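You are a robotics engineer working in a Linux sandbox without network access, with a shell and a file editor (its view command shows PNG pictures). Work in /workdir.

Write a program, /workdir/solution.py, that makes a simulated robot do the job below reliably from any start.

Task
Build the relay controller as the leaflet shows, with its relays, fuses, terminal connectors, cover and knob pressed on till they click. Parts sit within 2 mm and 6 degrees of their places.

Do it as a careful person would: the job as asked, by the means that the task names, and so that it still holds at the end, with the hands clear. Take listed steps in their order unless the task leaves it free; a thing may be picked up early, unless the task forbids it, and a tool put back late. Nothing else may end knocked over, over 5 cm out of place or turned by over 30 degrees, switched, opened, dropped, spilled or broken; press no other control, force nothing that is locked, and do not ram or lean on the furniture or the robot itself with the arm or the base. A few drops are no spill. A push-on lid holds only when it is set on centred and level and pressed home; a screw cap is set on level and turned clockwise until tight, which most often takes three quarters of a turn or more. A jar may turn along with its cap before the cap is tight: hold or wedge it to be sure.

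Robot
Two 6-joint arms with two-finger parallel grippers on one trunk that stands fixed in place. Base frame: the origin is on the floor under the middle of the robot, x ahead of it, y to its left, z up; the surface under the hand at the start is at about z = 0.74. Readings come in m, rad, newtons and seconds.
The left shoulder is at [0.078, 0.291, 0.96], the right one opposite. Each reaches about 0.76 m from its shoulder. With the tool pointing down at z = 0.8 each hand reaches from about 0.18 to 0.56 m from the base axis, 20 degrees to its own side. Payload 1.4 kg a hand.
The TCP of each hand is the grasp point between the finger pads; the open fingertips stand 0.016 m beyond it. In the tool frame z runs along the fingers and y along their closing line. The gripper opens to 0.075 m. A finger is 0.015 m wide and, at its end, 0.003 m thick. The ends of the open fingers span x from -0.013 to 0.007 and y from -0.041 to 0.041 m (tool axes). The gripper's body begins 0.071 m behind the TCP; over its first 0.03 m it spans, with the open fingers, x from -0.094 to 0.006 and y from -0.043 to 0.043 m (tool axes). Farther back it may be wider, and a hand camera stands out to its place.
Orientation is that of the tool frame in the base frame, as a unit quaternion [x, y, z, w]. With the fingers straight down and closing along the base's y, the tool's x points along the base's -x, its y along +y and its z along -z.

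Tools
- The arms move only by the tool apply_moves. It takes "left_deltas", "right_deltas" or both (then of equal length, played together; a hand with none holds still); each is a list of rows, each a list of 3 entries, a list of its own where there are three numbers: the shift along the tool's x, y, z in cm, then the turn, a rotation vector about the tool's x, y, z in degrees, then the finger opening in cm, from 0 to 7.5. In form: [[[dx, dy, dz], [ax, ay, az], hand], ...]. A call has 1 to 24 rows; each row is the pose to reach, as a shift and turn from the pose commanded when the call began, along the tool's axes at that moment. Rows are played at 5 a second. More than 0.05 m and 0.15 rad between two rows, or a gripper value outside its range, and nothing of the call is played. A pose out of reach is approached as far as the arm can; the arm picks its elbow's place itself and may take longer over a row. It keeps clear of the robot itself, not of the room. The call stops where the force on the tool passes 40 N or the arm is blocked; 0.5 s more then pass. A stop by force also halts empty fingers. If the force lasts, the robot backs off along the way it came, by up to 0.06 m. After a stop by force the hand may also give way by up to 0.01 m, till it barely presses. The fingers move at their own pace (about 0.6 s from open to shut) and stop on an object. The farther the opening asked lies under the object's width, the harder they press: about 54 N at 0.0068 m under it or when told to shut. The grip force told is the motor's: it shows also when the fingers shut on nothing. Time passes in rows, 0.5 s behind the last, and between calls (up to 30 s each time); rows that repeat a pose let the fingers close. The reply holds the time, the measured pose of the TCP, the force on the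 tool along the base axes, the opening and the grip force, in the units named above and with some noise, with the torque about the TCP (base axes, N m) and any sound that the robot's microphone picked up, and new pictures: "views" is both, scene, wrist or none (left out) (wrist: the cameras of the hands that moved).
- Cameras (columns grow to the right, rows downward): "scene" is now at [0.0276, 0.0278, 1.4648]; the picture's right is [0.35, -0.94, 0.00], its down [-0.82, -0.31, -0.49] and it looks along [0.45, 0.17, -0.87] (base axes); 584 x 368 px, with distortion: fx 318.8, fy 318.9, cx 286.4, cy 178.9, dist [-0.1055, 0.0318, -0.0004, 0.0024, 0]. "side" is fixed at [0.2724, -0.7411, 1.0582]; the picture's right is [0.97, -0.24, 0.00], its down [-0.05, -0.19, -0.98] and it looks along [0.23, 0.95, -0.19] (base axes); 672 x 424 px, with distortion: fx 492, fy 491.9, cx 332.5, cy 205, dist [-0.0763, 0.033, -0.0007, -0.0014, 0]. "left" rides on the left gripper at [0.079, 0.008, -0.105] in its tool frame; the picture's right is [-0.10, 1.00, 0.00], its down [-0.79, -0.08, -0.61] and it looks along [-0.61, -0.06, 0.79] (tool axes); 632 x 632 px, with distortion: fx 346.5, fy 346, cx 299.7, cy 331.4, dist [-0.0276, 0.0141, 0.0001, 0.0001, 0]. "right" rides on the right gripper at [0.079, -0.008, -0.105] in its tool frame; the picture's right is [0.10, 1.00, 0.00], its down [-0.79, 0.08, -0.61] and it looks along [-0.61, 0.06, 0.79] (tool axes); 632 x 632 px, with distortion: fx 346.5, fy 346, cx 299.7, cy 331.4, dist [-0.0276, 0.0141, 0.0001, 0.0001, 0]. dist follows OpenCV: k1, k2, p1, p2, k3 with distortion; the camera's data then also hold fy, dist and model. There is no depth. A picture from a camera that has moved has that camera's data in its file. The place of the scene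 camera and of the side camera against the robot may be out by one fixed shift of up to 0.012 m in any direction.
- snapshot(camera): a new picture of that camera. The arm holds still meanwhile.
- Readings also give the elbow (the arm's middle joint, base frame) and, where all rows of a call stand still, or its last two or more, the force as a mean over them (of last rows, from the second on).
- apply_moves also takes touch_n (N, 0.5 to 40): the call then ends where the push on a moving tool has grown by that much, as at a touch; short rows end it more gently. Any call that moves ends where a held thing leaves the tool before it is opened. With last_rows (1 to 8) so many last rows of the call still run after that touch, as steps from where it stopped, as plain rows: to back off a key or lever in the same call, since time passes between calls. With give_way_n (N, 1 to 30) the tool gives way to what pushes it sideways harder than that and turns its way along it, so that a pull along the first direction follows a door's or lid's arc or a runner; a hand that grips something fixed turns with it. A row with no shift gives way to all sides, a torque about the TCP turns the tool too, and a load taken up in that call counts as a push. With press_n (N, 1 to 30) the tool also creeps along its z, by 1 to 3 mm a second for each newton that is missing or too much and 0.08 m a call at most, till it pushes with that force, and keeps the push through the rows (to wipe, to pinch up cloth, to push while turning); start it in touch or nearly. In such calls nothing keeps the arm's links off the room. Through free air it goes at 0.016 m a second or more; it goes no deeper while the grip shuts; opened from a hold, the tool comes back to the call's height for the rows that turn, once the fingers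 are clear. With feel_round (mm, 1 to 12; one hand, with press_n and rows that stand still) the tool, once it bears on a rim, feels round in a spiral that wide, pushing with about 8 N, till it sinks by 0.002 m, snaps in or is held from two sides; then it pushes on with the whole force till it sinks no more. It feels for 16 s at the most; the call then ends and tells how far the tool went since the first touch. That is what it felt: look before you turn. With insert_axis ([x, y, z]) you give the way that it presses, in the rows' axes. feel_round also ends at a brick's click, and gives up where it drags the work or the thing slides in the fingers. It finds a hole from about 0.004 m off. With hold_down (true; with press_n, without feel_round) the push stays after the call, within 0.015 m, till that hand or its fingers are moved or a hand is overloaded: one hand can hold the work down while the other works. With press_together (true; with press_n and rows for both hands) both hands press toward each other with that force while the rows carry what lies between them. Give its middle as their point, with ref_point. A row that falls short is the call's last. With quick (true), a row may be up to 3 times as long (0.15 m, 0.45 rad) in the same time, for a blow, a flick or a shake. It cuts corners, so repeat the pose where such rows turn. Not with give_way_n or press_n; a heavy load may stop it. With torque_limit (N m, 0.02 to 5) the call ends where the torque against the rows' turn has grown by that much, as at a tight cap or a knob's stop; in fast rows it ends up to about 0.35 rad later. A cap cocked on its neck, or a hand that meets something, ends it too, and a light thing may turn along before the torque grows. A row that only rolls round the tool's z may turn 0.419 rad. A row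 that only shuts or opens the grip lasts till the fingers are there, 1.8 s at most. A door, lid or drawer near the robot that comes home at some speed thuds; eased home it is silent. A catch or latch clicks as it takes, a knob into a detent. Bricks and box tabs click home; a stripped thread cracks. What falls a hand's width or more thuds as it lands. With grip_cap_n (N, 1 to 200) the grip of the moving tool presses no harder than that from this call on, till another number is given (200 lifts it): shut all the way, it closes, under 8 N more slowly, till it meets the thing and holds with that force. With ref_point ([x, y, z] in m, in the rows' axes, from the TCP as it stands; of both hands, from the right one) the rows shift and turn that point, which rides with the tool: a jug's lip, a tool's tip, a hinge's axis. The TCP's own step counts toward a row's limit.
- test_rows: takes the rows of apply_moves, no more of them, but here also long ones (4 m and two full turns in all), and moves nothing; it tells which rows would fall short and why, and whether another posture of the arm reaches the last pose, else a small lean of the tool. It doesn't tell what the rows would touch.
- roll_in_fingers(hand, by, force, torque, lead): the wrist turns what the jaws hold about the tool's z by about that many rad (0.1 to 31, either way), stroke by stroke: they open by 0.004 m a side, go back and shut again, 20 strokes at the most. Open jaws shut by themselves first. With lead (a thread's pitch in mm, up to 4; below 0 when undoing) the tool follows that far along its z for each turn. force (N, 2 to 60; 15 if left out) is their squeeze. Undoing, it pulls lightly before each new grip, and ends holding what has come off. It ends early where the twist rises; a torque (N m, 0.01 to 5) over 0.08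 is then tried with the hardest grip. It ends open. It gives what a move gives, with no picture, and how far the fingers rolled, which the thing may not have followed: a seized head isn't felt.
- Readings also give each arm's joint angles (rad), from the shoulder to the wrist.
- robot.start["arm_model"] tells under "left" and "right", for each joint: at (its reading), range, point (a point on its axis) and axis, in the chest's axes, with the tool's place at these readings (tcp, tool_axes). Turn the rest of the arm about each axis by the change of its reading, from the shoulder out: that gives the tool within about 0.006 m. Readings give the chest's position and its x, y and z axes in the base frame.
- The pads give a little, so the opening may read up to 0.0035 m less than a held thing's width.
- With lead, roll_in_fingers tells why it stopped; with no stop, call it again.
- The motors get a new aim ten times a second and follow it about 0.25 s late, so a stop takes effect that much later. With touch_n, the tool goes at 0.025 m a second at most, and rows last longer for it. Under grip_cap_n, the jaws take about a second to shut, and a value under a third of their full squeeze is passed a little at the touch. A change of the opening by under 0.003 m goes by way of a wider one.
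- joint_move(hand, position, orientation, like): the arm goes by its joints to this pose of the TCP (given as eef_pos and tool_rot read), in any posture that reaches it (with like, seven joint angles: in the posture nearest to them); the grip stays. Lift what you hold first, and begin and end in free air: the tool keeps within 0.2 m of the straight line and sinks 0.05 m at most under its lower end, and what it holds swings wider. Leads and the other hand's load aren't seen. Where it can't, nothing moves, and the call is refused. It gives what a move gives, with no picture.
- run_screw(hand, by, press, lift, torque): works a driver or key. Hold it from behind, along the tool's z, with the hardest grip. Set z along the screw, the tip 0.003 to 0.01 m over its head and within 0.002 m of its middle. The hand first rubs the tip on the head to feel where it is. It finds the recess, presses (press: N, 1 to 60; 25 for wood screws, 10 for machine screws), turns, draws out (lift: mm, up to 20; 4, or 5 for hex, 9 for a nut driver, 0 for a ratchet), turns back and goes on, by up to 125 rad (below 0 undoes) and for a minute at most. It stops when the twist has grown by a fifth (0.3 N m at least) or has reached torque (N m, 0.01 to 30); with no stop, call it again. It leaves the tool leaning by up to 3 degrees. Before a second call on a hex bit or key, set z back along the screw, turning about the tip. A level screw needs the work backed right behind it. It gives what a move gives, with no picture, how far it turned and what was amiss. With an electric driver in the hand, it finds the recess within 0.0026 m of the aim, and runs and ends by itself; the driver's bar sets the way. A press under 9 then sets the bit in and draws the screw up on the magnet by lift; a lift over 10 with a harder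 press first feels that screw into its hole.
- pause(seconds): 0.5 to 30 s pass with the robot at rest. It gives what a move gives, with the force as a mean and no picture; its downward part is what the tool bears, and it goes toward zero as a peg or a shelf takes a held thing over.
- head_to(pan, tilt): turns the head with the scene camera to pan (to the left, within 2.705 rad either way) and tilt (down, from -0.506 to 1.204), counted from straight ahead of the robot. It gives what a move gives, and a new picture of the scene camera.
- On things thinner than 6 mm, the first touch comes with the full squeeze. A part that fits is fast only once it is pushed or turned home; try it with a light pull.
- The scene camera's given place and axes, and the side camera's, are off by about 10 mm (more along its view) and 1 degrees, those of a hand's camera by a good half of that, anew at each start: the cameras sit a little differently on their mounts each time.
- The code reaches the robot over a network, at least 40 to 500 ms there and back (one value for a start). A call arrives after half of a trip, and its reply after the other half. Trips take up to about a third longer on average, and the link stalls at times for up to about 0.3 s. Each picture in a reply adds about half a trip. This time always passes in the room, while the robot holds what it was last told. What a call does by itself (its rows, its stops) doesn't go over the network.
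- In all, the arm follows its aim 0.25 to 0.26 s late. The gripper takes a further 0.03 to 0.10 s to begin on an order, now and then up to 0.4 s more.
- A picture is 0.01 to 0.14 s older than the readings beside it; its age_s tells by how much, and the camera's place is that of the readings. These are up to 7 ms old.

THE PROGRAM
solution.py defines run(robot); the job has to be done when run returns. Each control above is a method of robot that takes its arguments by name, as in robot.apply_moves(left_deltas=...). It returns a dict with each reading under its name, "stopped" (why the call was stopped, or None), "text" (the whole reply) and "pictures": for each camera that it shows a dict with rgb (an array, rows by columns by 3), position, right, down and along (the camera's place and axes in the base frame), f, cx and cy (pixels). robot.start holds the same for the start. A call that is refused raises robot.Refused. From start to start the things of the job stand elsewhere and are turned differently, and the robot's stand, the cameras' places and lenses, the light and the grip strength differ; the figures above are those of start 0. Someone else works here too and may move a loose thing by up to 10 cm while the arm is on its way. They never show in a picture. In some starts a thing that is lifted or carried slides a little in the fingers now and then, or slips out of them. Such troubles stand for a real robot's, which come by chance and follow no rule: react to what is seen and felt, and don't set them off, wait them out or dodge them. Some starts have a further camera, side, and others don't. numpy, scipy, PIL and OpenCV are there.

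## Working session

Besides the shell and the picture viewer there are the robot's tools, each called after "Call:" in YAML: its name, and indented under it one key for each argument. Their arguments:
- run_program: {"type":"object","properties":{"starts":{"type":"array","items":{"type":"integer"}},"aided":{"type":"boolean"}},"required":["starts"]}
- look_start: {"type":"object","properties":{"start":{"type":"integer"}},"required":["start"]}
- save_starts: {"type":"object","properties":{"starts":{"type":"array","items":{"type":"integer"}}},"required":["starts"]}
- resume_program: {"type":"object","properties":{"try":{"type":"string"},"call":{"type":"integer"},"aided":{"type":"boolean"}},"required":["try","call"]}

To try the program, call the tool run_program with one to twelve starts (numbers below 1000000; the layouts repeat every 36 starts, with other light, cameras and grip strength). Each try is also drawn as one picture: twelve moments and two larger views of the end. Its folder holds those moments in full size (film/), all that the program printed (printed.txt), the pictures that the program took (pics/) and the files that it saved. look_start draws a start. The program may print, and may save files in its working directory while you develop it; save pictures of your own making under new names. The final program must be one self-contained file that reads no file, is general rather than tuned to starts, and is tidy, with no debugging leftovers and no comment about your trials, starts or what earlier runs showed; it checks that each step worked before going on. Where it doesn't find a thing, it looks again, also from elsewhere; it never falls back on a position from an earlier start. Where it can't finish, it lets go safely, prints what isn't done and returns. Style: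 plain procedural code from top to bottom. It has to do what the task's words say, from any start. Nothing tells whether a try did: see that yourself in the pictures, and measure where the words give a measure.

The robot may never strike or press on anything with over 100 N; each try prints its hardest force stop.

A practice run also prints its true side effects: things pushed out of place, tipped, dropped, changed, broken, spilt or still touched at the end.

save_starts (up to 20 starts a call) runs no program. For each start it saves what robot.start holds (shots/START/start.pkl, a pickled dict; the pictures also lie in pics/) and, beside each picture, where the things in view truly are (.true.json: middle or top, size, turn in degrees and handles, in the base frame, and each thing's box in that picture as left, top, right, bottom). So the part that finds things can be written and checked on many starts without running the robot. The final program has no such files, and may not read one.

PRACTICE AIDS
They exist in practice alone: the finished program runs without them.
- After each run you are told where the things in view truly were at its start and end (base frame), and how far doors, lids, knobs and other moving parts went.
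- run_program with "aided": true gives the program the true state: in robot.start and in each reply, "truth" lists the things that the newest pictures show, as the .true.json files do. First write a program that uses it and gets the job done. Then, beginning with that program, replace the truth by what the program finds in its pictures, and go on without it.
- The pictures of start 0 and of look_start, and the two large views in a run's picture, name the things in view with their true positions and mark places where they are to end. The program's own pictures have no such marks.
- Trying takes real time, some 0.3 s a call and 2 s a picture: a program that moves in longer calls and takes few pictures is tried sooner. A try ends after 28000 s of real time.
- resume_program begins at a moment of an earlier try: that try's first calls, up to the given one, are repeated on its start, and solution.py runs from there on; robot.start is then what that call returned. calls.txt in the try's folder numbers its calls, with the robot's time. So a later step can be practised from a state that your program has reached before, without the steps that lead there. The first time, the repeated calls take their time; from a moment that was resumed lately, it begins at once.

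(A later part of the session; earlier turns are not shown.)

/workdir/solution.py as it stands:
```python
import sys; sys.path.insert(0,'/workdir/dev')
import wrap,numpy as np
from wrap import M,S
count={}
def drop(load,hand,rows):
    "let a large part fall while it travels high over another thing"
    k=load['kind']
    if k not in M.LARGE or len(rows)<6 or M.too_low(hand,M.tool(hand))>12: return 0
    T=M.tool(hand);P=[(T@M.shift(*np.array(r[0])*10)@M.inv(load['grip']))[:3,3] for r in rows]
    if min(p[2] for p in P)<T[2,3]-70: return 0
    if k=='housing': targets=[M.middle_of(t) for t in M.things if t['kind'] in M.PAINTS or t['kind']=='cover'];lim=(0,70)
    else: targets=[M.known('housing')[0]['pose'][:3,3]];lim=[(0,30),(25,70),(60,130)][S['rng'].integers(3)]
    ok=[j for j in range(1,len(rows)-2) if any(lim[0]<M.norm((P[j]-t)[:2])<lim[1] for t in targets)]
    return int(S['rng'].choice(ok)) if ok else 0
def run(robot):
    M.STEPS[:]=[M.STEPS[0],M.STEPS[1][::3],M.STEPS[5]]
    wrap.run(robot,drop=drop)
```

Call:
run_program:
  starts: [400,401,402,403,404,405,406,407,408,409,410,411]
  aided: true

```text
start 400: the program ran to its end; ended at 526 s after 283 calls; force stops 0; side effects: none; picture: runs/052_start400/film.png
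truly, at the start (base frame, m): grey controller housing middle [0.569, 0.32, 0.751], turned -4.0 degrees; green controller board middle [0.369, 0.426, 0.768], turned -179.0 degrees; blue plug-in relay middle [0.411, 0.105, 0.756], turned -170.0 degrees; blue plug-in relay middle [0.315, -0.015, 0.756], turned -141.0 degrees; blue plug-in relay middle [0.531, 0.078, 0.747], turned -67.0 degrees; blue plug-in relay middle [0.64, 0.137, 0.756], turned 106.0 degrees; yellow blade fuse middle [0.347, -0.223, 0.744], turned 122.0 degrees; red blade fuse middle [0.612, 0.061, 0.744], turned -104.0 degrees; green terminal connector middle [0.708, -0.029, 0.752], turned -45.0 degrees; green terminal connector middle [0.601, -0.229, 0.752], turned -13.0 degrees; green terminal connector middle [0.486, 0.146, 0.752], turned 74.0 degrees; orange terminal connector middle [0.33, 0.209, 0.752], turned 128.0 degrees; grey terminal connector middle [0.318, 0.073, 0.752], turned 117.0 degrees; grey controller cover middle [0.447, 0.205, 0.758], turned -178.0 degrees; black knob middle [0.603, 0.483, 0.748], turned 6.0 degrees; white parts tray middle [0.48, -0.05, 0.746], turned -90.0 degrees
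truly, at the end (base frame, m): grey controller housing middle [0.395, 0.462, 0.751], turned -63.0 degrees; green controller board middle [0.396, 0.462, 0.777], turned -63.0 degrees; blue plug-in relay middle [0.366, 0.521, 0.768], turned -63.0 degrees; blue plug-in relay middle [0.394, 0.465, 0.768], turned -63.0 degrees; blue plug-in relay middle [0.531, 0.078, 0.747], turned -67.0 degrees; blue plug-in relay middle [0.64, 0.137, 0.756], turned 106.0 degrees; yellow blade fuse middle [0.347, -0.223, 0.744], turned 122.0 degrees; red blade fuse middle [0.612, 0.061, 0.744], turned -104.0 degrees; green terminal connector middle [0.708, -0.029, 0.752], turned -45.0 degrees; green terminal connector middle [0.601, -0.229, 0.752], turned -13.0 degrees; green terminal connector middle [0.486, 0.146, 0.752], turned 74.0 degrees; orange terminal connector middle [0.33, 0.209, 0.752], turned 128.0 degrees; grey terminal connector middle [0.318, 0.073, 0.752], turned 117.0 degrees; grey controller cover middle [0.395, 0.462, 0.775], turned -63.0 degrees; black knob middle [0.603, 0.483, 0.748], turned 6.0 degrees
fitted: board
fitted: relay
fitted: relay
fitted: cover
calls 283 clock 526.1 cpu 40

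start 401: the program ran to its end; ended at 610 s after 305 calls; force stops 0; side effects: none; picture: runs/052_start401/film.png
truly, at the start (base frame, m): grey controller housing middle [0.42, 0.161, 0.751], turned 73.0 degrees; green controller board middle [0.341, 0.484, 0.768], turned 119.0 degrees; blue plug-in relay middle [0.232, -0.084, 0.756], turned 90.0 degrees; blue plug-in relay middle [0.271, 0.005, 0.756], turned -110.0 degrees; blue plug-in relay middle [0.591, 0.218, 0.756], turned 153.0 degrees; blue plug-in relay middle [0.532, -0.018, 0.756], turned 167.0 degrees; yellow blade fuse middle [0.281, 0.197, 0.744], turned -65.0 degrees; red blade fuse middle [0.268, -0.08, 0.744], turned -10.0 degrees; green terminal connector middle [0.261, 0.089, 0.752], turned 15.0 degrees; green terminal connector middle [0.251, 0.132, 0.752], turned 43.0 degrees; green terminal connector middle [0.494, -0.283, 0.752], turned -167.0 degrees; orange terminal connector middle [0.308, 0.108, 0.752], turned 126.0 degrees; grey terminal connector middle [0.245, -0.2, 0.752], turned 159.0 degrees; grey controller cover middle [0.351, 0.329, 0.758], turned -180.0 degrees; black knob middle [0.531, 0.315, 0.748], turned 158.0 degrees; white parts tray middle [0.38, -0.1, 0.746], turned -90.0 degrees
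truly, at the end (base frame, m): grey controller housing middle [0.42, 0.186, 0.751], turned -94.0 degrees; green controller board middle [0.42, 0.185, 0.777], turned -94.0 degrees; blue plug-in relay middle [0.42, 0.189, 0.768], turned -94.0 degrees; blue plug-in relay middle [0.424, 0.251, 0.768], turned -94.0 degrees; blue plug-in relay middle [0.591, 0.218, 0.756], turned 153.0 degrees; blue plug-in relay middle [0.532, -0.018, 0.756], turned 167.0 degrees; yellow blade fuse middle [0.281, 0.197, 0.744], turned -65.0 degrees; red blade fuse middle [0.268, -0.08, 0.744], turned -10.0 degrees; green terminal connector middle [0.261, 0.089, 0.752], turned 15.0 degrees; green terminal connector middle [0.251, 0.132, 0.752], turned 43.0 degrees; green terminal connector middle [0.494, -0.283, 0.752], turned -167.0 degrees; orange terminal connector middle [0.308, 0.108, 0.752], turned 126.0 degrees; grey terminal connector middle [0.245, -0.2, 0.752], turned 159.0 degrees; grey controller cover middle [0.42, 0.186, 0.775], turned -93.0 degrees; black knob middle [0.531, 0.315, 0.748], turned 158.0 degrees
fitted: board
fitted: relay
fitted: relay
fitted: cover
calls 305 clock 609.8 cpu 39

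start 402: the program ran to its end; ended at 510 s after 255 calls; force stops 0; side effects: none; picture: runs/052_start402/film.png
truly, at the start (base frame, m): grey controller housing middle [0.437, 0.178, 0.751], turned -91.0 degrees; green controller board middle [0.379, 0.589, 0.768], turned 69.0 degrees; blue plug-in relay middle [0.609, -0.043, 0.756], turned 158.0 degrees; blue plug-in relay middle [0.332, -0.231, 0.756], turned -86.0 degrees; blue plug-in relay middle [0.599, -0.201, 0.756], turned -30.0 degrees; blue plug-in relay middle [0.546, 0.222, 0.756], turned 79.0 degrees; yellow blade fuse middle [0.254, 0.045, 0.744], turned -108.0 degrees; red blade fuse middle [0.324, 0.236, 0.744], turned 175.0 degrees; green terminal connector middle [0.307, 0.028, 0.752], turned -93.0 degrees; green terminal connector middle [0.654, -0.095, 0.752], turned 73.0 degrees; green terminal connector middle [0.302, -0.086, 0.752], turned -127.0 degrees; orange terminal connector middle [0.325, -0.2, 0.752], turned 81.0 degrees; grey terminal connector middle [0.28, -0.238, 0.752], turned -40.0 degrees; grey controller cover middle [0.425, 0.348, 0.758], turned 1.0 degrees; black knob middle [0.611, 0.19, 0.748], turned -139.0 degrees; white parts tray middle [0.43, -0.1, 0.746], turned -90.0 degrees
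truly, at the end (base frame, m): grey controller housing middle [0.436, 0.205, 0.751], turned -104.0 degrees; green controller board middle [0.437, 0.206, 0.777], turned -104.0 degrees; blue plug-in relay middle [0.609, -0.043, 0.756], turned 158.0 degrees; blue plug-in relay middle [0.437, 0.209, 0.768], turned -105.0 degrees; blue plug-in relay middle [0.599, -0.201, 0.756], turned -30.0 degrees; blue plug-in relay middle [0.453, 0.269, 0.768], turned -105.0 degrees; yellow blade fuse middle [0.254, 0.045, 0.744], turned -108.0 degrees; red blade fuse middle [0.32, 0.237, 0.744], turned 134.0 degrees; green terminal connector middle [0.307, 0.028, 0.752], turned -93.0 degrees; green terminal connector middle [0.654, -0.095, 0.752], turned 73.0 degrees; green terminal connector middle [0.302, -0.086, 0.752], turned -127.0 degrees; orange terminal connector middle [0.325, -0.2, 0.752], turned 81.0 degrees; grey terminal connector middle [0.28, -0.238, 0.752], turned -40.0 degrees; grey controller cover middle [0.337, 0.222, 0.765], turned -103.0 degrees; black knob middle [0.611, 0.19, 0.748], turned -139.0 degrees
fitted: board
fitted: relay
fitted: relay
stopped because the cover is not to be found; not fitted: cover
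calls 255 clock 510.2 cpu 42

start 403: the program ran to its end; ended at 674 s after 324 calls; force stops 0; side effects: none; picture: runs/052_start403/film.png
truly, at the start (base frame, m): grey controller housing middle [0.469, 0.28, 0.751], turned -178.0 degrees; green controller board middle [0.288, 0.461, 0.768], turned -96.0 degrees; blue plug-in relay middle [0.266, 0.051, 0.747], turned 76.0 degrees; blue plug-in relay middle [0.594, 0.196, 0.756], turned 14.0 degrees; blue plug-in relay middle [0.382, 0.165, 0.756], turned 44.0 degrees; blue plug-in relay middle [0.546, -0.132, 0.756], turned -47.0 degrees; yellow blade fuse middle [0.302, 0.252, 0.744], turned -112.0 degrees; red blade fuse middle [0.526, 0.121, 0.744], turned -165.0 degrees; green terminal connector middle [0.595, 0.058, 0.752], turned 11.0 degrees; green terminal connector middle [0.234, -0.05, 0.752], turned -66.0 degrees; green terminal connector middle [0.46, -0.218, 0.752], turned 17.0 degrees; orange terminal connector middle [0.374, 0.095, 0.747], turned -98.0 degrees; grey terminal connector middle [0.289, 0.172, 0.752], turned -143.0 degrees; grey controller cover middle [0.52, 0.606, 0.758], turned -19.0 degrees; black knob middle [0.6, 0.424, 0.748], turned 97.0 degrees; white parts tray middle [0.38, -0.05, 0.746], turned -90.0 degrees
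truly, at the end (base frame, m): grey controller housing middle [0.425, 0.322, 0.751], turned 93.0 degrees; green controller board middle [0.425, 0.322, 0.777], turned 93.0 degrees; blue plug-in relay middle [0.428, 0.256, 0.768], turned 92.0 degrees; blue plug-in relay middle [0.594, 0.196, 0.756], turned 14.0 degrees; blue plug-in relay middle [0.425, 0.319, 0.768], turned 92.0 degrees; blue plug-in relay middle [0.546, -0.132, 0.756], turned -47.0 degrees; yellow blade fuse middle [0.302, 0.252, 0.744], turned -112.0 degrees; red blade fuse middle [0.526, 0.121, 0.744], turned -165.0 degrees; green terminal connector middle [0.595, 0.058, 0.752], turned 11.0 degrees; green terminal connector middle [0.234, -0.05, 0.752], turned -66.0 degrees; green terminal connector middle [0.46, -0.218, 0.752], turned 17.0 degrees; orange terminal connector middle [0.374, 0.095, 0.747], turned -98.0 degrees; grey terminal connector middle [0.289, 0.172, 0.752], turned -143.0 degrees; grey controller cover middle [0.425, 0.322, 0.775], turned 93.0 degrees; black knob middle [0.6, 0.424, 0.748], turned 97.0 degrees
fitted: board
fitted: relay
fitted: relay
fitted: cover
calls 324 clock 674.2 cpu 34

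start 404: the program ran to its end; ended at 640 s after 362 calls; force stops 1, the hardest at 40 N; side effects: none; picture: runs/052_start404/film.png
truly, at the start (base frame, m): grey controller housing middle [0.503, 0.178, 0.751], turned 159.0 degrees; green controller board middle [0.368, 0.445, 0.768], turned -30.0 degrees; blue plug-in relay middle [0.623, -0.003, 0.756], turned 1.0 degrees; blue plug-in relay middle [0.587, -0.241, 0.756], turned -23.0 degrees; blue plug-in relay middle [0.286, -0.114, 0.756], turned -19.0 degrees; blue plug-in relay middle [0.357, 0.108, 0.756], turned 154.0 degrees; yellow blade fuse middle [0.279, 0.06, 0.744], turned 69.0 degrees; red blade fuse middle [0.448, 0.036, 0.744], turned 51.0 degrees; green terminal connector middle [0.585, -0.014, 0.752], turned 33.0 degrees; green terminal connector middle [0.247, 0.127, 0.752], turned 67.0 degrees; green terminal connector middle [0.407, -0.239, 0.752], turned 132.0 degrees; orange terminal connector middle [0.301, -0.021, 0.752], turned -135.0 degrees; grey terminal connector middle [0.353, 0.166, 0.752], turned -30.0 degrees; grey controller cover middle [0.595, 0.504, 0.758], turned 59.0 degrees; black knob middle [0.281, 0.246, 0.748], turned 31.0 degrees; white parts tray middle [0.43, -0.1, 0.746], turned -90.0 degrees
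truly, at the end (base frame, m): grey controller housing middle [0.468, 0.203, 0.751], turned 76.0 degrees; green controller board middle [0.468, 0.203, 0.777], turned 76.0 degrees; blue plug-in relay middle [0.623, -0.003, 0.756], turned 1.0 degrees; blue plug-in relay middle [0.587, -0.241, 0.756], turned -23.0 degrees; blue plug-in relay middle [0.467, 0.201, 0.768], turned 76.0 degrees; blue plug-in relay middle [0.452, 0.139, 0.768], turned 76.0 degrees; yellow blade fuse middle [0.279, 0.06, 0.744], turned 69.0 degrees; red blade fuse middle [0.448, 0.036, 0.744], turned 51.0 degrees; green terminal connector middle [0.585, -0.014, 0.752], turned 33.0 degrees; green terminal connector middle [0.247, 0.127, 0.752], turned 67.0 degrees; green terminal connector middle [0.407, -0.239, 0.752], turned 132.0 degrees; orange terminal connector middle [0.301, -0.021, 0.752], turned -135.0 degrees; grey terminal connector middle [0.355, 0.174, 0.752], turned -25.0 degrees; grey controller cover middle [0.468, 0.203, 0.775], turned 76.0 degrees; black knob middle [0.281, 0.246, 0.748], turned 31.0 degrees
fitted: board
fitted: relay
fitted: relay
fitted: cover
calls 362 clock 640.4 cpu 44

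start 405: the program ran to its end; ended at 463 s after 237 calls; force stops 0; side effects: none; picture: runs/052_start405/film.png
truly, at the start (base frame, m): grey controller housing middle [0.397, 0.261, 0.751], turned 177.0 degrees; green controller board middle [0.38, 0.526, 0.768], turned 130.0 degrees; blue plug-in relay middle [0.564, -0.027, 0.756], turned 42.0 degrees; blue plug-in relay middle [0.484, 0.11, 0.756], turned -31.0 degrees; blue plug-in relay middle [0.275, -0.129, 0.756], turned 125.0 degrees; blue plug-in relay middle [0.405, 0.079, 0.756], turned 173.0 degrees; yellow blade fuse middle [0.292, 0.063, 0.744], turned -133.0 degrees; red blade fuse middle [0.308, -0.25, 0.744], turned 97.0 degrees; green terminal connector middle [0.35, 0.095, 0.752], turned 2.0 degrees; green terminal connector middle [0.418, 0.126, 0.752], turned 73.0 degrees; green terminal connector middle [0.489, -0.237, 0.752], turned 19.0 degrees; orange terminal connector middle [0.56, -0.112, 0.752], turned 127.0 degrees; grey terminal connector middle [0.524, 0.218, 0.752], turned -130.0 degrees; grey controller cover middle [0.579, 0.409, 0.758], turned -61.0 degrees; black knob middle [0.256, 0.419, 0.748], turned -68.0 degrees; white parts tray middle [0.43, -0.1, 0.746], turned -90.0 degrees
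truly, at the end (base frame, m): grey controller housing middle [0.407, 0.333, 0.751], turned -86.0 degrees; green controller board middle [0.407, 0.334, 0.777], turned -86.0 degrees; blue plug-in relay middle [0.564, -0.027, 0.756], turned 42.0 degrees; blue plug-in relay middle [0.407, 0.337, 0.768], turned -86.0 degrees; blue plug-in relay middle [0.275, -0.129, 0.756], turned 125.0 degrees; blue plug-in relay middle [0.402, 0.399, 0.768], turned -86.0 degrees; yellow blade fuse middle [0.292, 0.063, 0.744], turned -133.0 degrees; red blade fuse middle [0.308, -0.25, 0.744], turned 97.0 degrees; green terminal connector middle [0.35, 0.095, 0.752], turned 2.0 degrees; green terminal connector middle [0.418, 0.126, 0.752], turned 73.0 degrees; green terminal connector middle [0.489, -0.237, 0.752], turned 19.0 degrees; orange terminal connector middle [0.56, -0.112, 0.752], turned 127.0 degrees; grey terminal connector middle [0.524, 0.218, 0.752], turned -130.0 degrees; grey controller cover middle [0.407, 0.333, 0.775], turned -86.0 degrees; black knob middle [0.256, 0.419, 0.748], turned -68.0 degrees
fitted: board
fitted: relay
fitted: relay
fitted: cover
calls 237 clock 462.5 cpu 31

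start 406: the program ran to its end; ended at 621 s after 291 calls; force stops 0; side effects: none; picture: runs/052_start406/film.png
truly, at the start (base frame, m): grey controller housing middle [0.389, 0.173, 0.751], turned 66.0 degrees; green controller board middle [0.273, 0.383, 0.768], turned 77.0 degrees; blue plug-in relay middle [0.588, -0.05, 0.756], turned 111.0 degrees; blue plug-in relay middle [0.236, -0.186, 0.756], turned -109.0 degrees; blue plug-in relay middle [0.338, -0.237, 0.756], turned -140.0 degrees; blue plug-in relay middle [0.583, 0.0, 0.756], turned -24.0 degrees; yellow blade fuse middle [0.504, -0.226, 0.744], turned 128.0 degrees; red blade fuse middle [0.482, 0.008, 0.749], turned -174.0 degrees; green terminal connector middle [0.552, 0.217, 0.752], turned -39.0 degrees; green terminal connector middle [0.256, -0.128, 0.752], turned -61.0 degrees; green terminal connector middle [0.308, 0.039, 0.752], turned 97.0 degrees; orange terminal connector middle [0.253, -0.031, 0.752], turned -142.0 degrees; grey terminal connector middle [0.249, 0.106, 0.752], turned -55.0 degrees; grey controller cover middle [0.374, 0.573, 0.758], turned -10.0 degrees; black knob middle [0.432, 0.32, 0.748], turned 90.0 degrees; white parts tray middle [0.38, -0.1, 0.746], turned -90.0 degrees
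truly, at the end (base frame, m): grey controller housing middle [0.39, 0.174, 0.751], turned 65.0 degrees; green controller board middle [0.39, 0.174, 0.777], turned 65.0 degrees; blue plug-in relay middle [0.588, -0.05, 0.756], turned 111.0 degrees; blue plug-in relay middle [0.363, 0.114, 0.768], turned 65.0 degrees; blue plug-in relay middle [0.338, -0.237, 0.756], turned -140.0 degrees; blue plug-in relay middle [0.389, 0.171, 0.768], turned 66.0 degrees; yellow blade fuse middle [0.504, -0.226, 0.744], turned 128.0 degrees; red blade fuse middle [0.482, 0.008, 0.749], turned -174.0 degrees; green terminal connector middle [0.552, 0.217, 0.752], turned -39.0 degrees; green terminal connector middle [0.256, -0.128, 0.752], turned -61.0 degrees; green terminal connector middle [0.308, 0.039, 0.752], turned 97.0 degrees; orange terminal connector middle [0.253, -0.031, 0.752], turned -142.0 degrees; grey terminal connector middle [0.249, 0.106, 0.752], turned -55.0 degrees; grey controller cover middle [0.39, 0.174, 0.775], turned 65.0 degrees; black knob middle [0.296, 0.232, 0.748], turned -59.0 degrees
fitted: board
fitted: relay
fitted: relay
fitted: cover
calls 291 clock 620.7 cpu 34

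start 407: the program ran to its end; ended at 436 s after 229 calls; force stops 0; side effects: none; picture: runs/052_start407/film.png
truly, at the start (base frame, m): grey controller housing middle [0.435, 0.175, 0.751], turned 149.0 degrees; green controller board middle [0.284, 0.483, 0.768], turned 93.0 degrees; blue plug-in relay middle [0.305, 0.086, 0.747], turned -106.0 degrees; blue plug-in relay middle [0.343, -0.22, 0.756], turned 86.0 degrees; blue plug-in relay middle [0.28, 0.147, 0.756], turned -16.0 degrees; blue plug-in relay middle [0.599, 0.184, 0.756], turned 88.0 degrees; yellow blade fuse middle [0.232, 0.042, 0.744], turned -120.0 degrees; red blade fuse middle [0.401, -0.221, 0.744], turned 109.0 degrees; green terminal connector middle [0.271, 0.287, 0.752], turned 176.0 degrees; green terminal connector middle [0.213, -0.077, 0.752], turned 104.0 degrees; green terminal connector middle [0.256, -0.089, 0.752], turned -78.0 degrees; orange terminal connector middle [0.252, -0.028, 0.752], turned -174.0 degrees; grey terminal connector middle [0.612, -0.089, 0.752], turned 91.0 degrees; grey controller cover middle [0.454, 0.357, 0.758], turned -173.0 degrees; black knob middle [0.224, 0.343, 0.748], turned 89.0 degrees; white parts tray middle [0.38, -0.05, 0.746], turned -90.0 degrees
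truly, at the end (base frame, m): grey controller housing middle [0.433, 0.529, 0.751], turned 122.0 degrees; green controller board middle [0.433, 0.529, 0.777], turned 122.0 degrees; blue plug-in relay middle [0.434, 0.527, 0.768], turned 121.0 degrees; blue plug-in relay middle [0.343, -0.22, 0.756], turned 86.0 degrees; blue plug-in relay middle [0.468, 0.473, 0.768], turned 122.0 degrees; blue plug-in relay middle [0.599, 0.184, 0.756], turned 88.0 degrees; yellow blade fuse middle [0.232, 0.042, 0.744], turned -120.0 degrees; red blade fuse middle [0.401, -0.221, 0.744], turned 109.0 degrees; green terminal connector middle [0.271, 0.287, 0.752], turned 176.0 degrees; green terminal connector middle [0.213, -0.077, 0.752], turned 104.0 degrees; green terminal connector middle [0.256, -0.089, 0.752], turned -78.0 degrees; orange terminal connector middle [0.252, -0.028, 0.752], turned -174.0 degrees; grey terminal connector middle [0.612, -0.089, 0.752], turned 91.0 degrees; grey controller cover middle [0.303, 0.449, 0.758], turned 113.0 degrees; black knob middle [0.224, 0.343, 0.748], turned 89.0 degrees
fitted: board
fitted: relay
fitted: relay
stopped because the cover is not to be found; not fitted: cover
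calls 229 clock 435.8 cpu 37

start 408: the program ran to its end; ended at 695 s after 347 calls; force stops 0; side effects: none; picture: runs/052_start408/film.png
truly, at the start (base frame, m): grey controller housing middle [0.507, 0.117, 0.751], turned -70.0 degrees; green controller board middle [0.563, 0.384, 0.768], turned -171.0 degrees; blue plug-in relay middle [0.546, -0.099, 0.756], turned -48.0 degrees; blue plug-in relay middle [0.462, -0.301, 0.754], turned 5.0 degrees; blue plug-in relay middle [0.263, -0.22, 0.747], turned -174.0 degrees; blue plug-in relay middle [0.219, -0.263, 0.756], turned -67.0 degrees; yellow blade fuse middle [0.558, -0.032, 0.744], turned 50.0 degrees; red blade fuse middle [0.385, 0.18, 0.744], turned -75.0 degrees; green terminal connector middle [0.5, -0.031, 0.752], turned -128.0 degrees; green terminal connector middle [0.318, 0.028, 0.752], turned 105.0 degrees; green terminal connector middle [0.26, 0.12, 0.752], turned -65.0 degrees; orange terminal connector middle [0.297, -0.019, 0.752], turned -44.0 degrees; grey terminal connector middle [0.218, -0.104, 0.752], turned -32.0 degrees; grey controller cover middle [0.395, 0.447, 0.758], turned -105.0 degrees; black knob middle [0.315, 0.212, 0.748], turned 106.0 degrees; white parts tray middle [0.38, -0.15, 0.746], turned -90.0 degrees
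truly, at the end (base frame, m): grey controller housing middle [0.41, 0.152, 0.751], turned 68.0 degrees; green controller board middle [0.41, 0.152, 0.777], turned 68.0 degrees; blue plug-in relay middle [0.546, -0.099, 0.756], turned -48.0 degrees; blue plug-in relay middle [0.462, -0.301, 0.754], turned 5.0 degrees; blue plug-in relay middle [0.385, 0.09, 0.768], turned 68.0 degrees; blue plug-in relay middle [0.409, 0.149, 0.768], turned 68.0 degrees; yellow blade fuse middle [0.558, -0.032, 0.744], turned 50.0 degrees; red blade fuse middle [0.331, 0.295, 0.744], turned -99.0 degrees; green terminal connector middle [0.5, -0.031, 0.752], turned -128.0 degrees; green terminal connector middle [0.318, 0.028, 0.752], turned 105.0 degrees; green terminal connector middle [0.26, 0.12, 0.752], turned -65.0 degrees; orange terminal connector middle [0.297, -0.019, 0.752], turned -44.0 degrees; grey terminal connector middle [0.218, -0.104, 0.752], turned -32.0 degrees; grey controller cover middle [0.41, 0.152, 0.775], turned 68.0 degrees; black knob middle [0.287, 0.206, 0.748], turned 120.0 degrees
fitted: board
fitted: relay
fitted: relay
fitted: cover
calls 347 clock 694.7 cpu 41

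start 409: the program ran to its end; ended at 496 s after 232 calls; force stops 0; side effects: none; picture: runs/052_start409/film.png
truly, at the start (base frame, m): grey controller housing middle [0.525, 0.1, 0.751], turned -156.0 degrees; green controller board middle [0.313, 0.2, 0.768], turned -119.0 degrees; blue plug-in relay middle [0.375, 0.049, 0.756], turned -163.0 degrees; blue plug-in relay middle [0.321, -0.333, 0.756], turned 170.0 degrees; blue plug-in relay middle [0.526, -0.349, 0.756], turned -36.0 degrees; blue plug-in relay middle [0.331, 0.003, 0.756], turned 75.0 degrees; yellow blade fuse middle [0.55, -0.098, 0.744], turned -94.0 degrees; red blade fuse middle [0.564, -0.237, 0.744], turned -34.0 degrees; green terminal connector middle [0.336, 0.078, 0.752], turned 94.0 degrees; green terminal connector middle [0.587, -0.05, 0.752], turned 8.0 degrees; green terminal connector middle [0.299, -0.09, 0.752], turned -168.0 degrees; orange terminal connector middle [0.282, -0.171, 0.752], turned -107.0 degrees; grey terminal connector middle [0.655, -0.135, 0.752], turned 12.0 degrees; grey controller cover middle [0.5, 0.271, 0.758], turned -16.0 degrees; black knob middle [0.346, 0.409, 0.748], turned 122.0 degrees; white parts tray middle [0.43, -0.15, 0.746], turned -90.0 degrees
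truly, at the end (base frame, m): grey controller housing middle [0.363, 0.538, 0.751], turned 128.0 degrees; green controller board middle [0.363, 0.538, 0.777], turned 128.0 degrees; blue plug-in relay middle [0.365, 0.535, 0.768], turned 128.0 degrees; blue plug-in relay middle [0.321, -0.333, 0.756], turned 170.0 degrees; blue plug-in relay middle [0.526, -0.349, 0.756], turned -36.0 degrees; blue plug-in relay middle [0.403, 0.485, 0.768], turned 128.0 degrees; yellow blade fuse middle [0.55, -0.098, 0.744], turned -94.0 degrees; red blade fuse middle [0.564, -0.237, 0.744], turned -34.0 degrees; green terminal connector middle [0.336, 0.078, 0.752], turned 94.0 degrees; green terminal connector middle [0.587, -0.05, 0.752], turned 8.0 degrees; green terminal connector middle [0.299, -0.09, 0.752], turned -168.0 degrees; orange terminal connector middle [0.282, -0.171, 0.752], turned -107.0 degrees; grey terminal connector middle [0.655, -0.135, 0.752], turned 12.0 degrees; grey controller cover middle [0.363, 0.538, 0.775], turned 128.0 degrees; black knob middle [0.348, 0.408, 0.748], turned 124.0 degrees
fitted: board
fitted: relay
fitted: relay
fitted: cover
calls 232 clock 495.8 cpu 30

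start 410: the program ran to its end; ended at 540 s after 251 calls; force stops 0; side effects: none; picture: runs/052_start410/film.png
truly, at the start (base frame, m): grey controller housing middle [0.496, 0.161, 0.751], turned 172.0 degrees; green controller board middle [0.297, 0.361, 0.768], turned -83.0 degrees; blue plug-in relay middle [0.248, -0.202, 0.756], turned 139.0 degrees; blue plug-in relay middle [0.538, -0.091, 0.756], turned -178.0 degrees; blue plug-in relay middle [0.438, 0.037, 0.756], turned 175.0 degrees; blue plug-in relay middle [0.232, 0.188, 0.756], turned -165.0 degrees; yellow blade fuse middle [0.511, 0.027, 0.744], turned -69.0 degrees; red blade fuse middle [0.406, -0.314, 0.744], turned -65.0 degrees; green terminal connector middle [0.232, 0.13, 0.752], turned 108.0 degrees; green terminal connector middle [0.364, 0.167, 0.752], turned -166.0 degrees; green terminal connector middle [0.326, -0.223, 0.752], turned 13.0 degrees; orange terminal connector middle [0.511, -0.17, 0.752], turned 147.0 degrees; grey terminal connector middle [0.586, -0.17, 0.752], turned -24.0 degrees; grey controller cover middle [0.511, 0.363, 0.758], turned 29.0 degrees; black knob middle [0.329, 0.124, 0.748], turned -10.0 degrees; white parts tray middle [0.38, -0.1, 0.746], turned -90.0 degrees
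truly, at the end (base frame, m): grey controller housing middle [0.323, 0.585, 0.751], turned 138.0 degrees; green controller board middle [0.324, 0.585, 0.777], turned 138.0 degrees; blue plug-in relay middle [0.248, -0.202, 0.756], turned 139.0 degrees; blue plug-in relay middle [0.538, -0.091, 0.756], turned -178.0 degrees; blue plug-in relay middle [0.326, 0.583, 0.768], turned 138.0 degrees; blue plug-in relay middle [0.372, 0.541, 0.768], turned 138.0 degrees; yellow blade fuse middle [0.511, 0.027, 0.744], turned -69.0 degrees; red blade fuse middle [0.406, -0.314, 0.744], turned -65.0 degrees; green terminal connector middle [0.232, 0.13, 0.752], turned 108.0 degrees; green terminal connector middle [0.364, 0.167, 0.752], turned -166.0 degrees; green terminal connector middle [0.326, -0.223, 0.752], turned 13.0 degrees; orange terminal connector middle [0.511, -0.17, 0.752], turned 147.0 degrees; grey terminal connector middle [0.586, -0.17, 0.752], turned -24.0 degrees; grey controller cover middle [0.263, 0.521, 0.758], turned 139.0 degrees; black knob middle [0.329, 0.124, 0.748], turned -10.0 degrees
fitted: board
fitted: relay
fitted: relay
stopped because the cover is not to be found; not fitted: cover
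calls 251 clock 539.5 cpu 44

start 411: the program ran to its end; ended at 307 s after 144 calls; force stops 0; side effects: unit board on the floor; picture: runs/052_start411/film.png
truly, at the start (base frame, m): grey controller housing middle [0.595, 0.227, 0.751], turned 15.0 degrees; green controller board middle [0.358, 0.489, 0.768], turned 81.0 degrees; blue plug-in relay middle [0.494, -0.261, 0.756], turned 113.0 degrees; blue plug-in relay middle [0.33, -0.236, 0.756], turned -136.0 degrees; blue plug-in relay middle [0.353, -0.007, 0.756], turned 172.0 degrees; blue plug-in relay middle [0.46, 0.194, 0.756], turned 96.0 degrees; yellow blade fuse middle [0.453, 0.251, 0.744], turned 36.0 degrees; red blade fuse middle [0.641, 0.018, 0.744], turned -26.0 degrees; green terminal connector middle [0.335, -0.124, 0.752], turned -102.0 degrees; green terminal connector middle [0.462, 0.073, 0.752], turned 111.0 degrees; green terminal connector middle [0.599, -0.155, 0.752], turned -90.0 degrees; orange terminal connector middle [0.374, 0.076, 0.752], turned 141.0 degrees; grey terminal connector middle [0.419, 0.15, 0.752], turned 32.0 degrees; grey controller cover middle [0.582, 0.542, 0.758], turned 58.0 degrees; black knob middle [0.501, 0.354, 0.748], turned 171.0 degrees; white parts tray middle [0.48, -0.1, 0.746], turned -90.0 degrees
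truly, at the end (base frame, m): grey controller housing middle [0.375, 0.278, 0.751], turned -94.0 degrees; green controller board middle [0.183, 0.09, 0.054], turned 114.0 degrees; blue plug-in relay middle [0.494, -0.261, 0.756], turned 113.0 degrees; blue plug-in relay middle [0.33, -0.236, 0.756], turned -136.0 degrees; blue plug-in relay middle [0.353, -0.007, 0.756], turned 172.0 degrees; blue plug-in relay middle [0.46, 0.194, 0.756], turned 96.0 degrees; yellow blade fuse middle [0.469, 0.418, 0.744], turned 90.0 degrees; red blade fuse middle [0.641, 0.018, 0.744], turned -26.0 degrees; green terminal connector middle [0.335, -0.124, 0.752], turned -102.0 degrees; green terminal connector middle [0.462, 0.073, 0.752], turned 111.0 degrees; green terminal connector middle [0.599, -0.155, 0.752], turned -90.0 degrees; orange terminal connector middle [0.374, 0.076, 0.752], turned 141.0 degrees; grey terminal connector middle [0.495, 0.292, 0.752], turned 91.0 degrees; grey controller cover middle [0.582, 0.542, 0.758], turned 58.0 degrees; black knob middle [0.501, 0.354, 0.748], turned 171.0 degrees
stopped because the board is not to be found; not fitted: board, relay, relay, cover
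calls 144 clock 306.9 cpu 33
```

```bash
cd /workdir && cp final_050.py solution.py; for s in 400 401 402 403 404 405 406 407 408 409 410 411; do echo -n "$s: "; grep -h "DROPTEST\|'stopped'" runs/052_start$s/log.txt | sed 's/  */ /g' | cut -c1-70 | tr '\n' '|'; echo; done; python - <<'EOF'
import cv2,numpy as np,glob
ims=[]
for s in (402,407,410,411):
    f=sorted(glob.glob(f'/workdir/runs/052_start{s}/pics/*_left.png'))
    for g in f[-3:-1]:
        ims.append(cv2.resize(cv2.imread(g)[::-1,::-1],(400,400),interpolation=cv2.INTER_AREA))
cv2.imwrite('/workdir/v.png',np.vstack([np.hstack(ims[i:i+4]) for i in range(0,len(ims),4)]))
EOF
```

```text
400:  115 225.4 !! DROPTEST board [401.3 460.8 861.4]| 233 434.1 !! DROPTEST cover [397.2 465.4 882.8]|
401:  99 213.6 !! DROPTEST board [421.1 177.5 866.5]|
402:  79 165.4 !! DROPTEST board [377.4 248.6 860. ]| 237 452.3 !! DROPTEST cover [439.7 198.1 884.3]|
403: 
404:  79 162.7 !! DROPTEST board [455.6 223.7 872.3]| 310 549.9 !! {'stopped': 'stopped in row 2 (left hand): the force on |
405:  81 176.1 !! DROPTEST board [406. 333.5 863.7]|
406:  84 191.9 !! DROPTEST board [387.9 174.7 862.9]|
407:  211 385.0 !! DROPTEST cover [428.2 532.8 890.1]|
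408:  106 220.3 !! DROPTEST board [411.5 156.9 864.1]| 303 612.6 !! DROPTEST cover [343.6 223.3 876.6]|
409:  79 188.1 !! DROPTEST board [362. 543.7 863.7]|
410:  87 200.8 !! DROPTEST board [281.4 484.3 856.2]| 227 473.1 !! DROPTEST cover [325.8 593.8 882.1]|
411:  126 249.8 !! DROPTEST board [376.8 279.8 860.9]|
```

View /workdir/v.png

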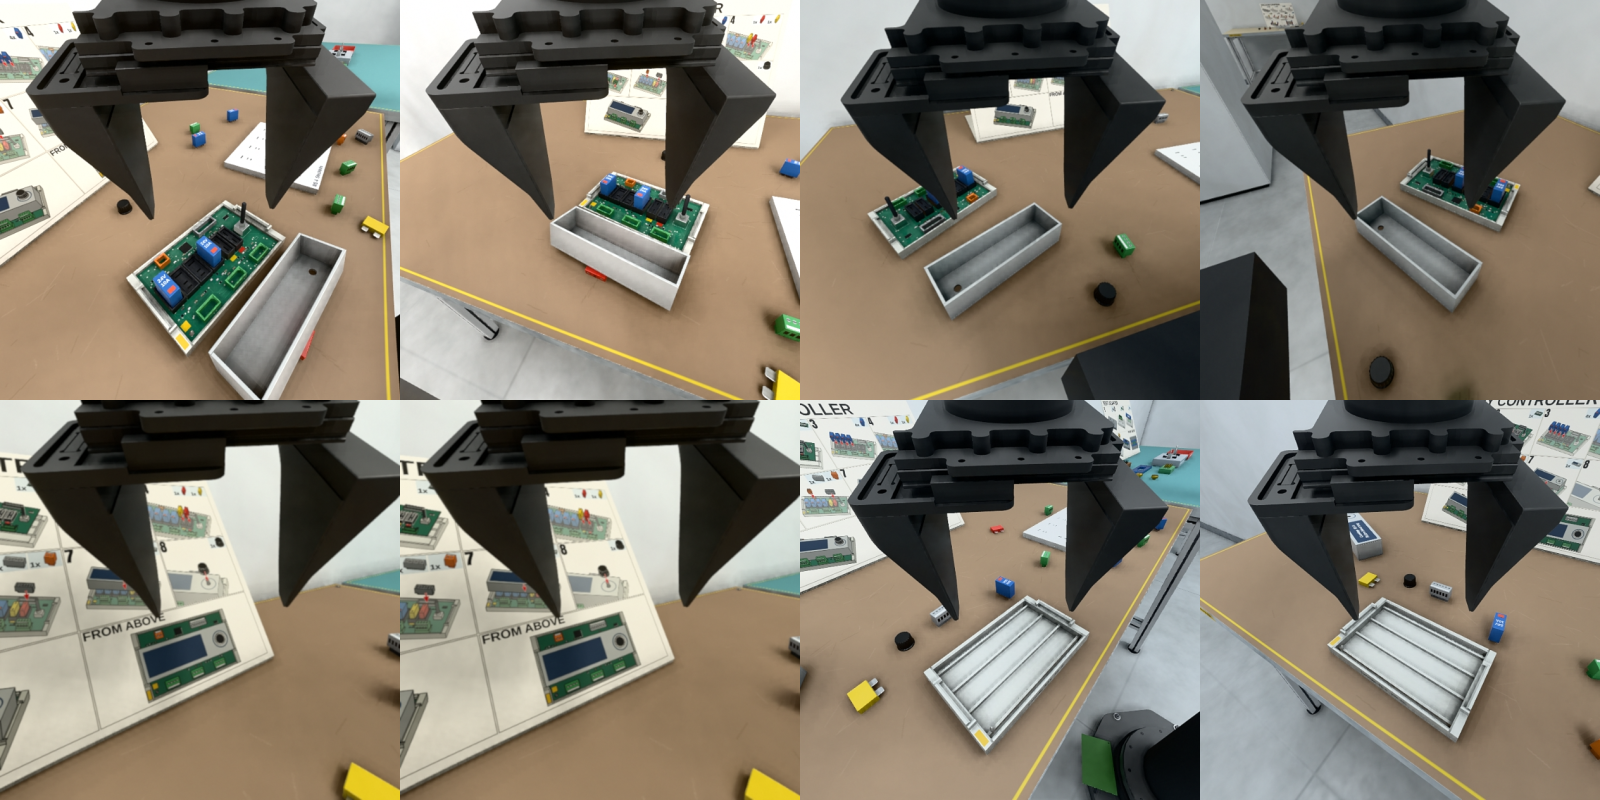

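```bash
cd /workdir && python - <<'EOF'
import glob,re
n=0
for f in sorted(glob.glob('runs/0[345]*/log.txt')):
    L=open(f).read().split('\n')
    if any('DROPTEST' in l for l in L) or not any('get_ready' in l for l in L[:3]): continue
    takes=[];out=[]
    for l in L:
        m=re.match(r'\s*(\d+)\s+([\d.]+)\s+take <([a-z ]+) ',l)
        if m: takes.append((m[3],float(m[2])))
        m=re.match(r'\s*(\d+)\s+([\d.]+)\s+lost',l)
        if m and takes: out.append(f"{takes[-1][0]} #{len(takes)} +{float(m[2])-takes[-1][1]:.0f}s")
    n+=1
    if out: print(f.split('/')[1],len(takes),out)
print(n,'runs')
EOF
grep -n "DROPTEST" -A14 runs/052_start411/log.txt | cut -c1-150; grep -A7 "^12[56] " runs/052_start411/moves.txt | head -9 | cut -c1-130
```

```text
031_start112 23 ['housing #1 +19s']
031_start115 14 ['board #2 +19s']
031_start139 12 ['housing #1 +24s']
036_start184 25 ['housing #2 +20s']
036_start207 29 ['relay #7 +20s']
042_start261 22 ['cover #19 +26s']
045_start270 27 ['orange connector #22 +21s']
045_start274 24 ['grey connector #18 +23s']
045_start280 31 ['housing #2 +22s']
045_start283 24 ['relay #6 +31s']
047_start45 13 ['housing #1 +21s']
049_start289 25 ['housing #1 +19s', 'housing #2 +19s']
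049_start291 23 ['cover #21 +20s']
049_start296 23 ['board #2 +20s']
74 runs
145: 126  249.8       !! DROPTEST board [376.8 279.8 860.9]
146- 126  253.4       lost left -> None  
147- 126  253.4     = False  
148- 126  253.4   = False  
149- 126  253.4   locate board
150- 126  253.4     inspect <board (380.7,271.3,741.6 y-95.2)> 1
151- 128  258.7         fit view128 housing share 0.81 (378.9,272.4,738.6 y-94.7 t0.2) [-0.3  0.7 -1.4 -0.  -0.2  0.2]
152- 128  258.7         fit view128 board share 0.15 (379.7,272.8,743.6 y-94.4 t8.0) [-1.5 -1.1  2.  -8.   0.7  0.9]
153- 128  258.7         best_fit view128 board share 0.16 (365.2,266.2,773.5 y-94.6 t3.7) 
154- 128  258.7       notice view128 -> [<housing (378.9,272.4,740.0 y-94.7)> <grey connector (499.0,286.0,740.0 y-90.0)> <relay (463.9,184.9,740.0 y9
155- 128  258.7     = False  
156- 128  258.7     inspect <board (380.7,271.3,741.6 y-95.2)> 2
157- 130  263.7         fit view130 housing share 0.74 (379.3,272.5,739.0 y-94.8 t0.4) [-0.   0.3 -1.  -0.  -0.4 -0.1]
158- 130  263.7         fit view130 board share 0.17 (379.5,271.2,744.3 y-95.5 t8.4) [ 0.2 -1.2  2.7 -8.2 -1.9 -0.5]
159- 130  263.7         best_fit view130 board share 0.13 (368.7,284.8,773.5 y-97.1 t5.6) 
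125 251.4 left rows 3 F[-4.2  0.5 -0.9] gap 54.2 pos [375.2 279.4 860.9] {'heard': 'thud, thud'}
126 253.4 left rows 4 F[0.  0.1 0.7] gap 0.0 pos [376.8 279.8 860.9] 
127 258.7 left rows 21 F[-0.4  0.2 -0.7] gap 75.1 pos [331.7 246.  890.4] 
129 263.7 left rows 15 F[ 0.4  0.2 -0.3] gap 75.1 pos [336.5 316.  891.2] 
131 269.8 left rows 21 F[ 0.6  0.6 -0.3] gap 75.1 pos [ 106.9  552.8 1001.2] 
133 276.7 left rows 15 F[ 0.7 -0.1 -0.5] gap 75.1 pos [329.  244.7 892.2] 
135 281.7 left rows 15 F[-0.6 -0.5 -0.1] gap 75.1 pos [338.  315.8 892.3] 
137 287.8 left rows 21 F[-0.6 -0.1 -0.4] gap 75.1 pos [ 107.5  551.5 1000. ] 
139 294.5 left rows 15 F[ 0.   0.9 -0.8] gap 75.1 pos [330.4 247.1 892.7] 
```

```bash
cd /workdir && grep -n "^def cover" -A12 src/b_shapes.py; grep -n "^def shape_of" -A28 src/b_shapes.py; grep -n "^def top_colours" -A22 src/c_vision.py; grep -n "RESTS =" -A2 src/*.py; grep -n "^def resting" -A8 src/*.py; grep -n "^def middle_of" -A4 src/*.py; grep -n "SHAPES =" -A6 src/b_shapes.py; grep -n "levelled\|lying_flat" src/*.py | cut -c1-160
```

```text
88:def cover_solids():
89-    return [slab(0, 0, 85, 27, (0, 36.5), WHITE), patch(-26.4, 0, 53.4, 20.55, 36.5, NAVY),
90-            drum(63, (4.55, 4.55), (36.5, 36.55), BLACK, 12)]
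91-
92-
93-def relay_solids():
94-    pins = [slab(0, y, half, 0.6, (0, 6), STEEL) for y, half in ((-10, 2.3), (-3, 2.3), (10, 4.4))]
95-    return [slab(0, 0, 6.88, 14.4, (6, 31.8), BLUE), patch(0, -9.55, 4, 2.55, 32, RED)] + pins
96-
97-
98-def fuse_solids(colour):
99-    return [slab(0, 0, 4.35, 14.4, (8, 29), colour)] + [slab(0, y, 0.4, 4.1, (0, 8), STEEL) for y in (-8, 8)]
100-
42:def shape_of(solids, pitch=1.0):
43-    """Faces for casting rays, and points along the edges for fitting."""
44-    faces, points, directions = [], [], []
45-    for corners, _, edged in solids:
46-        planes = ConvexHull(corners).equations
47-        on = np.abs(corners @ planes[:, :3].T + planes[:, 3]) < 1e-6
48-        distinct = np.unique(on, axis=1, return_index=True)[1]
49-        on = on[:, distinct].astype(int)
50-        faces.append(planes[distinct])
51-        for a, b in zip(*np.nonzero(np.triu(on @ on.T >= 2, 1) * edged)):
52-            edge = corners[b] - corners[a]
53-            count = int(norm(edge) / pitch + 0.4)
54-            points += [corners[a] + edge * (k + 0.5) / count for k in range(count)]
55-            directions += [unit(edge)] * count
56-    corners = np.vstack([solid[0] for solid in solids])
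57-    return dict(solids=solids, faces=faces, points=np.array(points), directions=np.array(directions),
58-                corners=corners, low=corners.min(0), high=corners.max(0))
59-
60-
61-def board_solids():
62-    solids = [slab(0, 0, 80, 50, (-1.6, 0), PCB), patch(-74, -35, 4.1, 4.1, 0, YELLOW),
63-              slab(-12, 37.2, 7, 7, (0, 0.6), SOCKET), slab(63, 0, 7.9, 7.9, (0, 10.7), STEEL),
64-              drum(63, (2.9, 2.9), (10.7, 53.5), BLACK, 12)]
65-    for x in (-66, -45, -24, -3):
66-        solids += well(x, 0, 9.8, 17.2, 1.3, 10.7, SOCKET) + [slab(x, 0, 8.5, 15.9, (0, 6.9), SOCKET, False)]
67-        solids += [patch(x, y, half, 0.8, 6.9, SLOT) for y, half in ((-10, 2.9), (-3, 2.9), (10, 4.9))]
68-    for x, colour in ((20, YELLOW), (37, RED)):
69-        solids += well(x, 0, 7.3, 17.2, 1.3, 12.6, SOCKET) + [slab(x, 0, 6, 15.9, (0, 8.9), SOCKET, False)]
70-        solids += [patch(x, y, 0.8, 4.45, 8.9, SLOT) for y in (-8, 8)] + [patch(x, -20.9, 4.7, 2.6, 0, colour)]
255:def top_colours(shape):
256-    """Points on and around a body as it looks from above, their tints, and which are table."""
257-    low, high = shape["low"] - 12, shape["high"] + 12
258-    step = np.sqrt(np.prod((high - low)[:2]) / 500)
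259-    spots = lattice(np.arange(low[0] + step / 2, high[0], step), np.arange(low[1] + step / 2, high[1], step))
260-    eye = shift(0, 0, 5000) @ DOWN
261-    directions = np.c_[spots * (-1, 1) / 5000, np.ones(len(spots))]
262-    depth, colour, _, owner = render(eye, [(shape, np.eye(4))], directions)
263-    return carry(eye, directions * np.where(owner < 0, 5000 - shape["low"][2], depth)[:, None]), tint(colour), owner < 0
264-
265-
266-def by_colours(view, shape, trials, apart, keep):
267-    """The trial poses under which an upright body's colours agree best with the picture."""
268-    points, tints, beside = top_colours(shape)
269-    blur = 0.008 * view["size"][0] if view["hand"] else 1.5
270-    image, scores = cv2.GaussianBlur(np.dstack([view["tint"], table_likeness(view["tint"])]), (0, 0), blur), []
271-    for batch in np.array_split(trials, 1 + len(trials) // 2000):
272-        pixels = lens(view, carry(inv(view["pose"]) @ batch, points))
273-        seen = sample(image, pixels)
274-        alike, bare = likeness(seen[..., :3], tints, np.float32(0.2)), seen[..., 3]
275-        merit = np.where(beside, bare - 0.7, alike + 0.2 - 1.5 * bare)
276-        scores.append((merit * within(view, pixels)).mean(1))
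277-    ends = carry(trials, [shape["low"], shape["high"]])
src/f_parts.py:7:RESTS = np.array([np.eye(4), turn(Y, 90), turn(Y, -90), turn(X, 90), turn(X, -90), turn(X, 180)])
src/f_parts.py-8-
src/f_parts.py-9-
src/f_parts.py:25:def resting(shape, attitude, middle, floor):
src/f_parts.py-26-    """The pose of a part in some attitude, with its main solid's middle over a point and its foot on a floor."""
src/f_parts.py-27-    x, y, _ = middle - carry(attitude, [shape["solids"][0][0].mean(0)])[0]
src/f_parts.py-28-    return shift(x, y, floor - carry(attitude, shape["corners"])[:, 2].min()) @ attitude
src/f_parts.py-29-
src/f_parts.py-30-
src/f_parts.py-31-def middle_of(thing):
src/f_parts.py-32-    return carry(thing["pose"], [thing["shape"]["solids"][0][0].mean(0)])[0]
src/f_parts.py-33-
src/f_parts.py:31:def middle_of(thing):
src/f_parts.py-32-    return carry(thing["pose"], [thing["shape"]["solids"][0][0].mean(0)])[0]
src/f_parts.py-33-
src/f_parts.py-34-
src/f_parts.py-35-def outline(view, solids, pose, origin, size):
126:SHAPES = {
127-    "housing": shape_of(housing_solids(), 2.5),
128-    "board": shape_of(board_solids(), 2.0),
129-    "cover": shape_of(cover_solids(), 2.0),
130-    "tray": shape_of([slab(0, 0, 105, 90, (0, 13), WHITE)], 2.5),
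131-    "relay": shape_of(relay_solids()),
132-    "yellow fuse": shape_of(fuse_solids(YELLOW)),
src/e_calib.py:5:def lying_flat(kind, x, y, yaw):
src/e_calib.py:9:def levelled(kind, pose):
src/e_calib.py:10:    return lying_flat(kind, *pose[:2, 3], heading(pose[:2, 0]))
src/e_calib.py:53:        places = [lying_flat(mark["kind"], *place) for mark, place in zip(marks, v[30:].reshape(-1, 3))]
src/j_world.py:66:                              lying_flat(kind, x[:, None], y[:, None], yaws).reshape(-1, 4, 4), True, 25, 12)
src/j_world.py:147:        corners, level = thing["shape"]["corners"], levelled(thing["kind"], result["pose"])
src/k_hands.py:106:                things.append(dict(kind=kind, shape=SHAPES[kind], pose=levelled(kind, result["pose"])))
src/k_hands.py:217:                thing["pose"] = levelled(kind, result["pose"])
src/k_hands.py:342:    thing["pose"] = levelled(thing["kind"], tool(hand) @ inv(thing["grip"]))
src/l_fit.py:182:    housing["pose"] = levelled("housing", housing["pose"])
```

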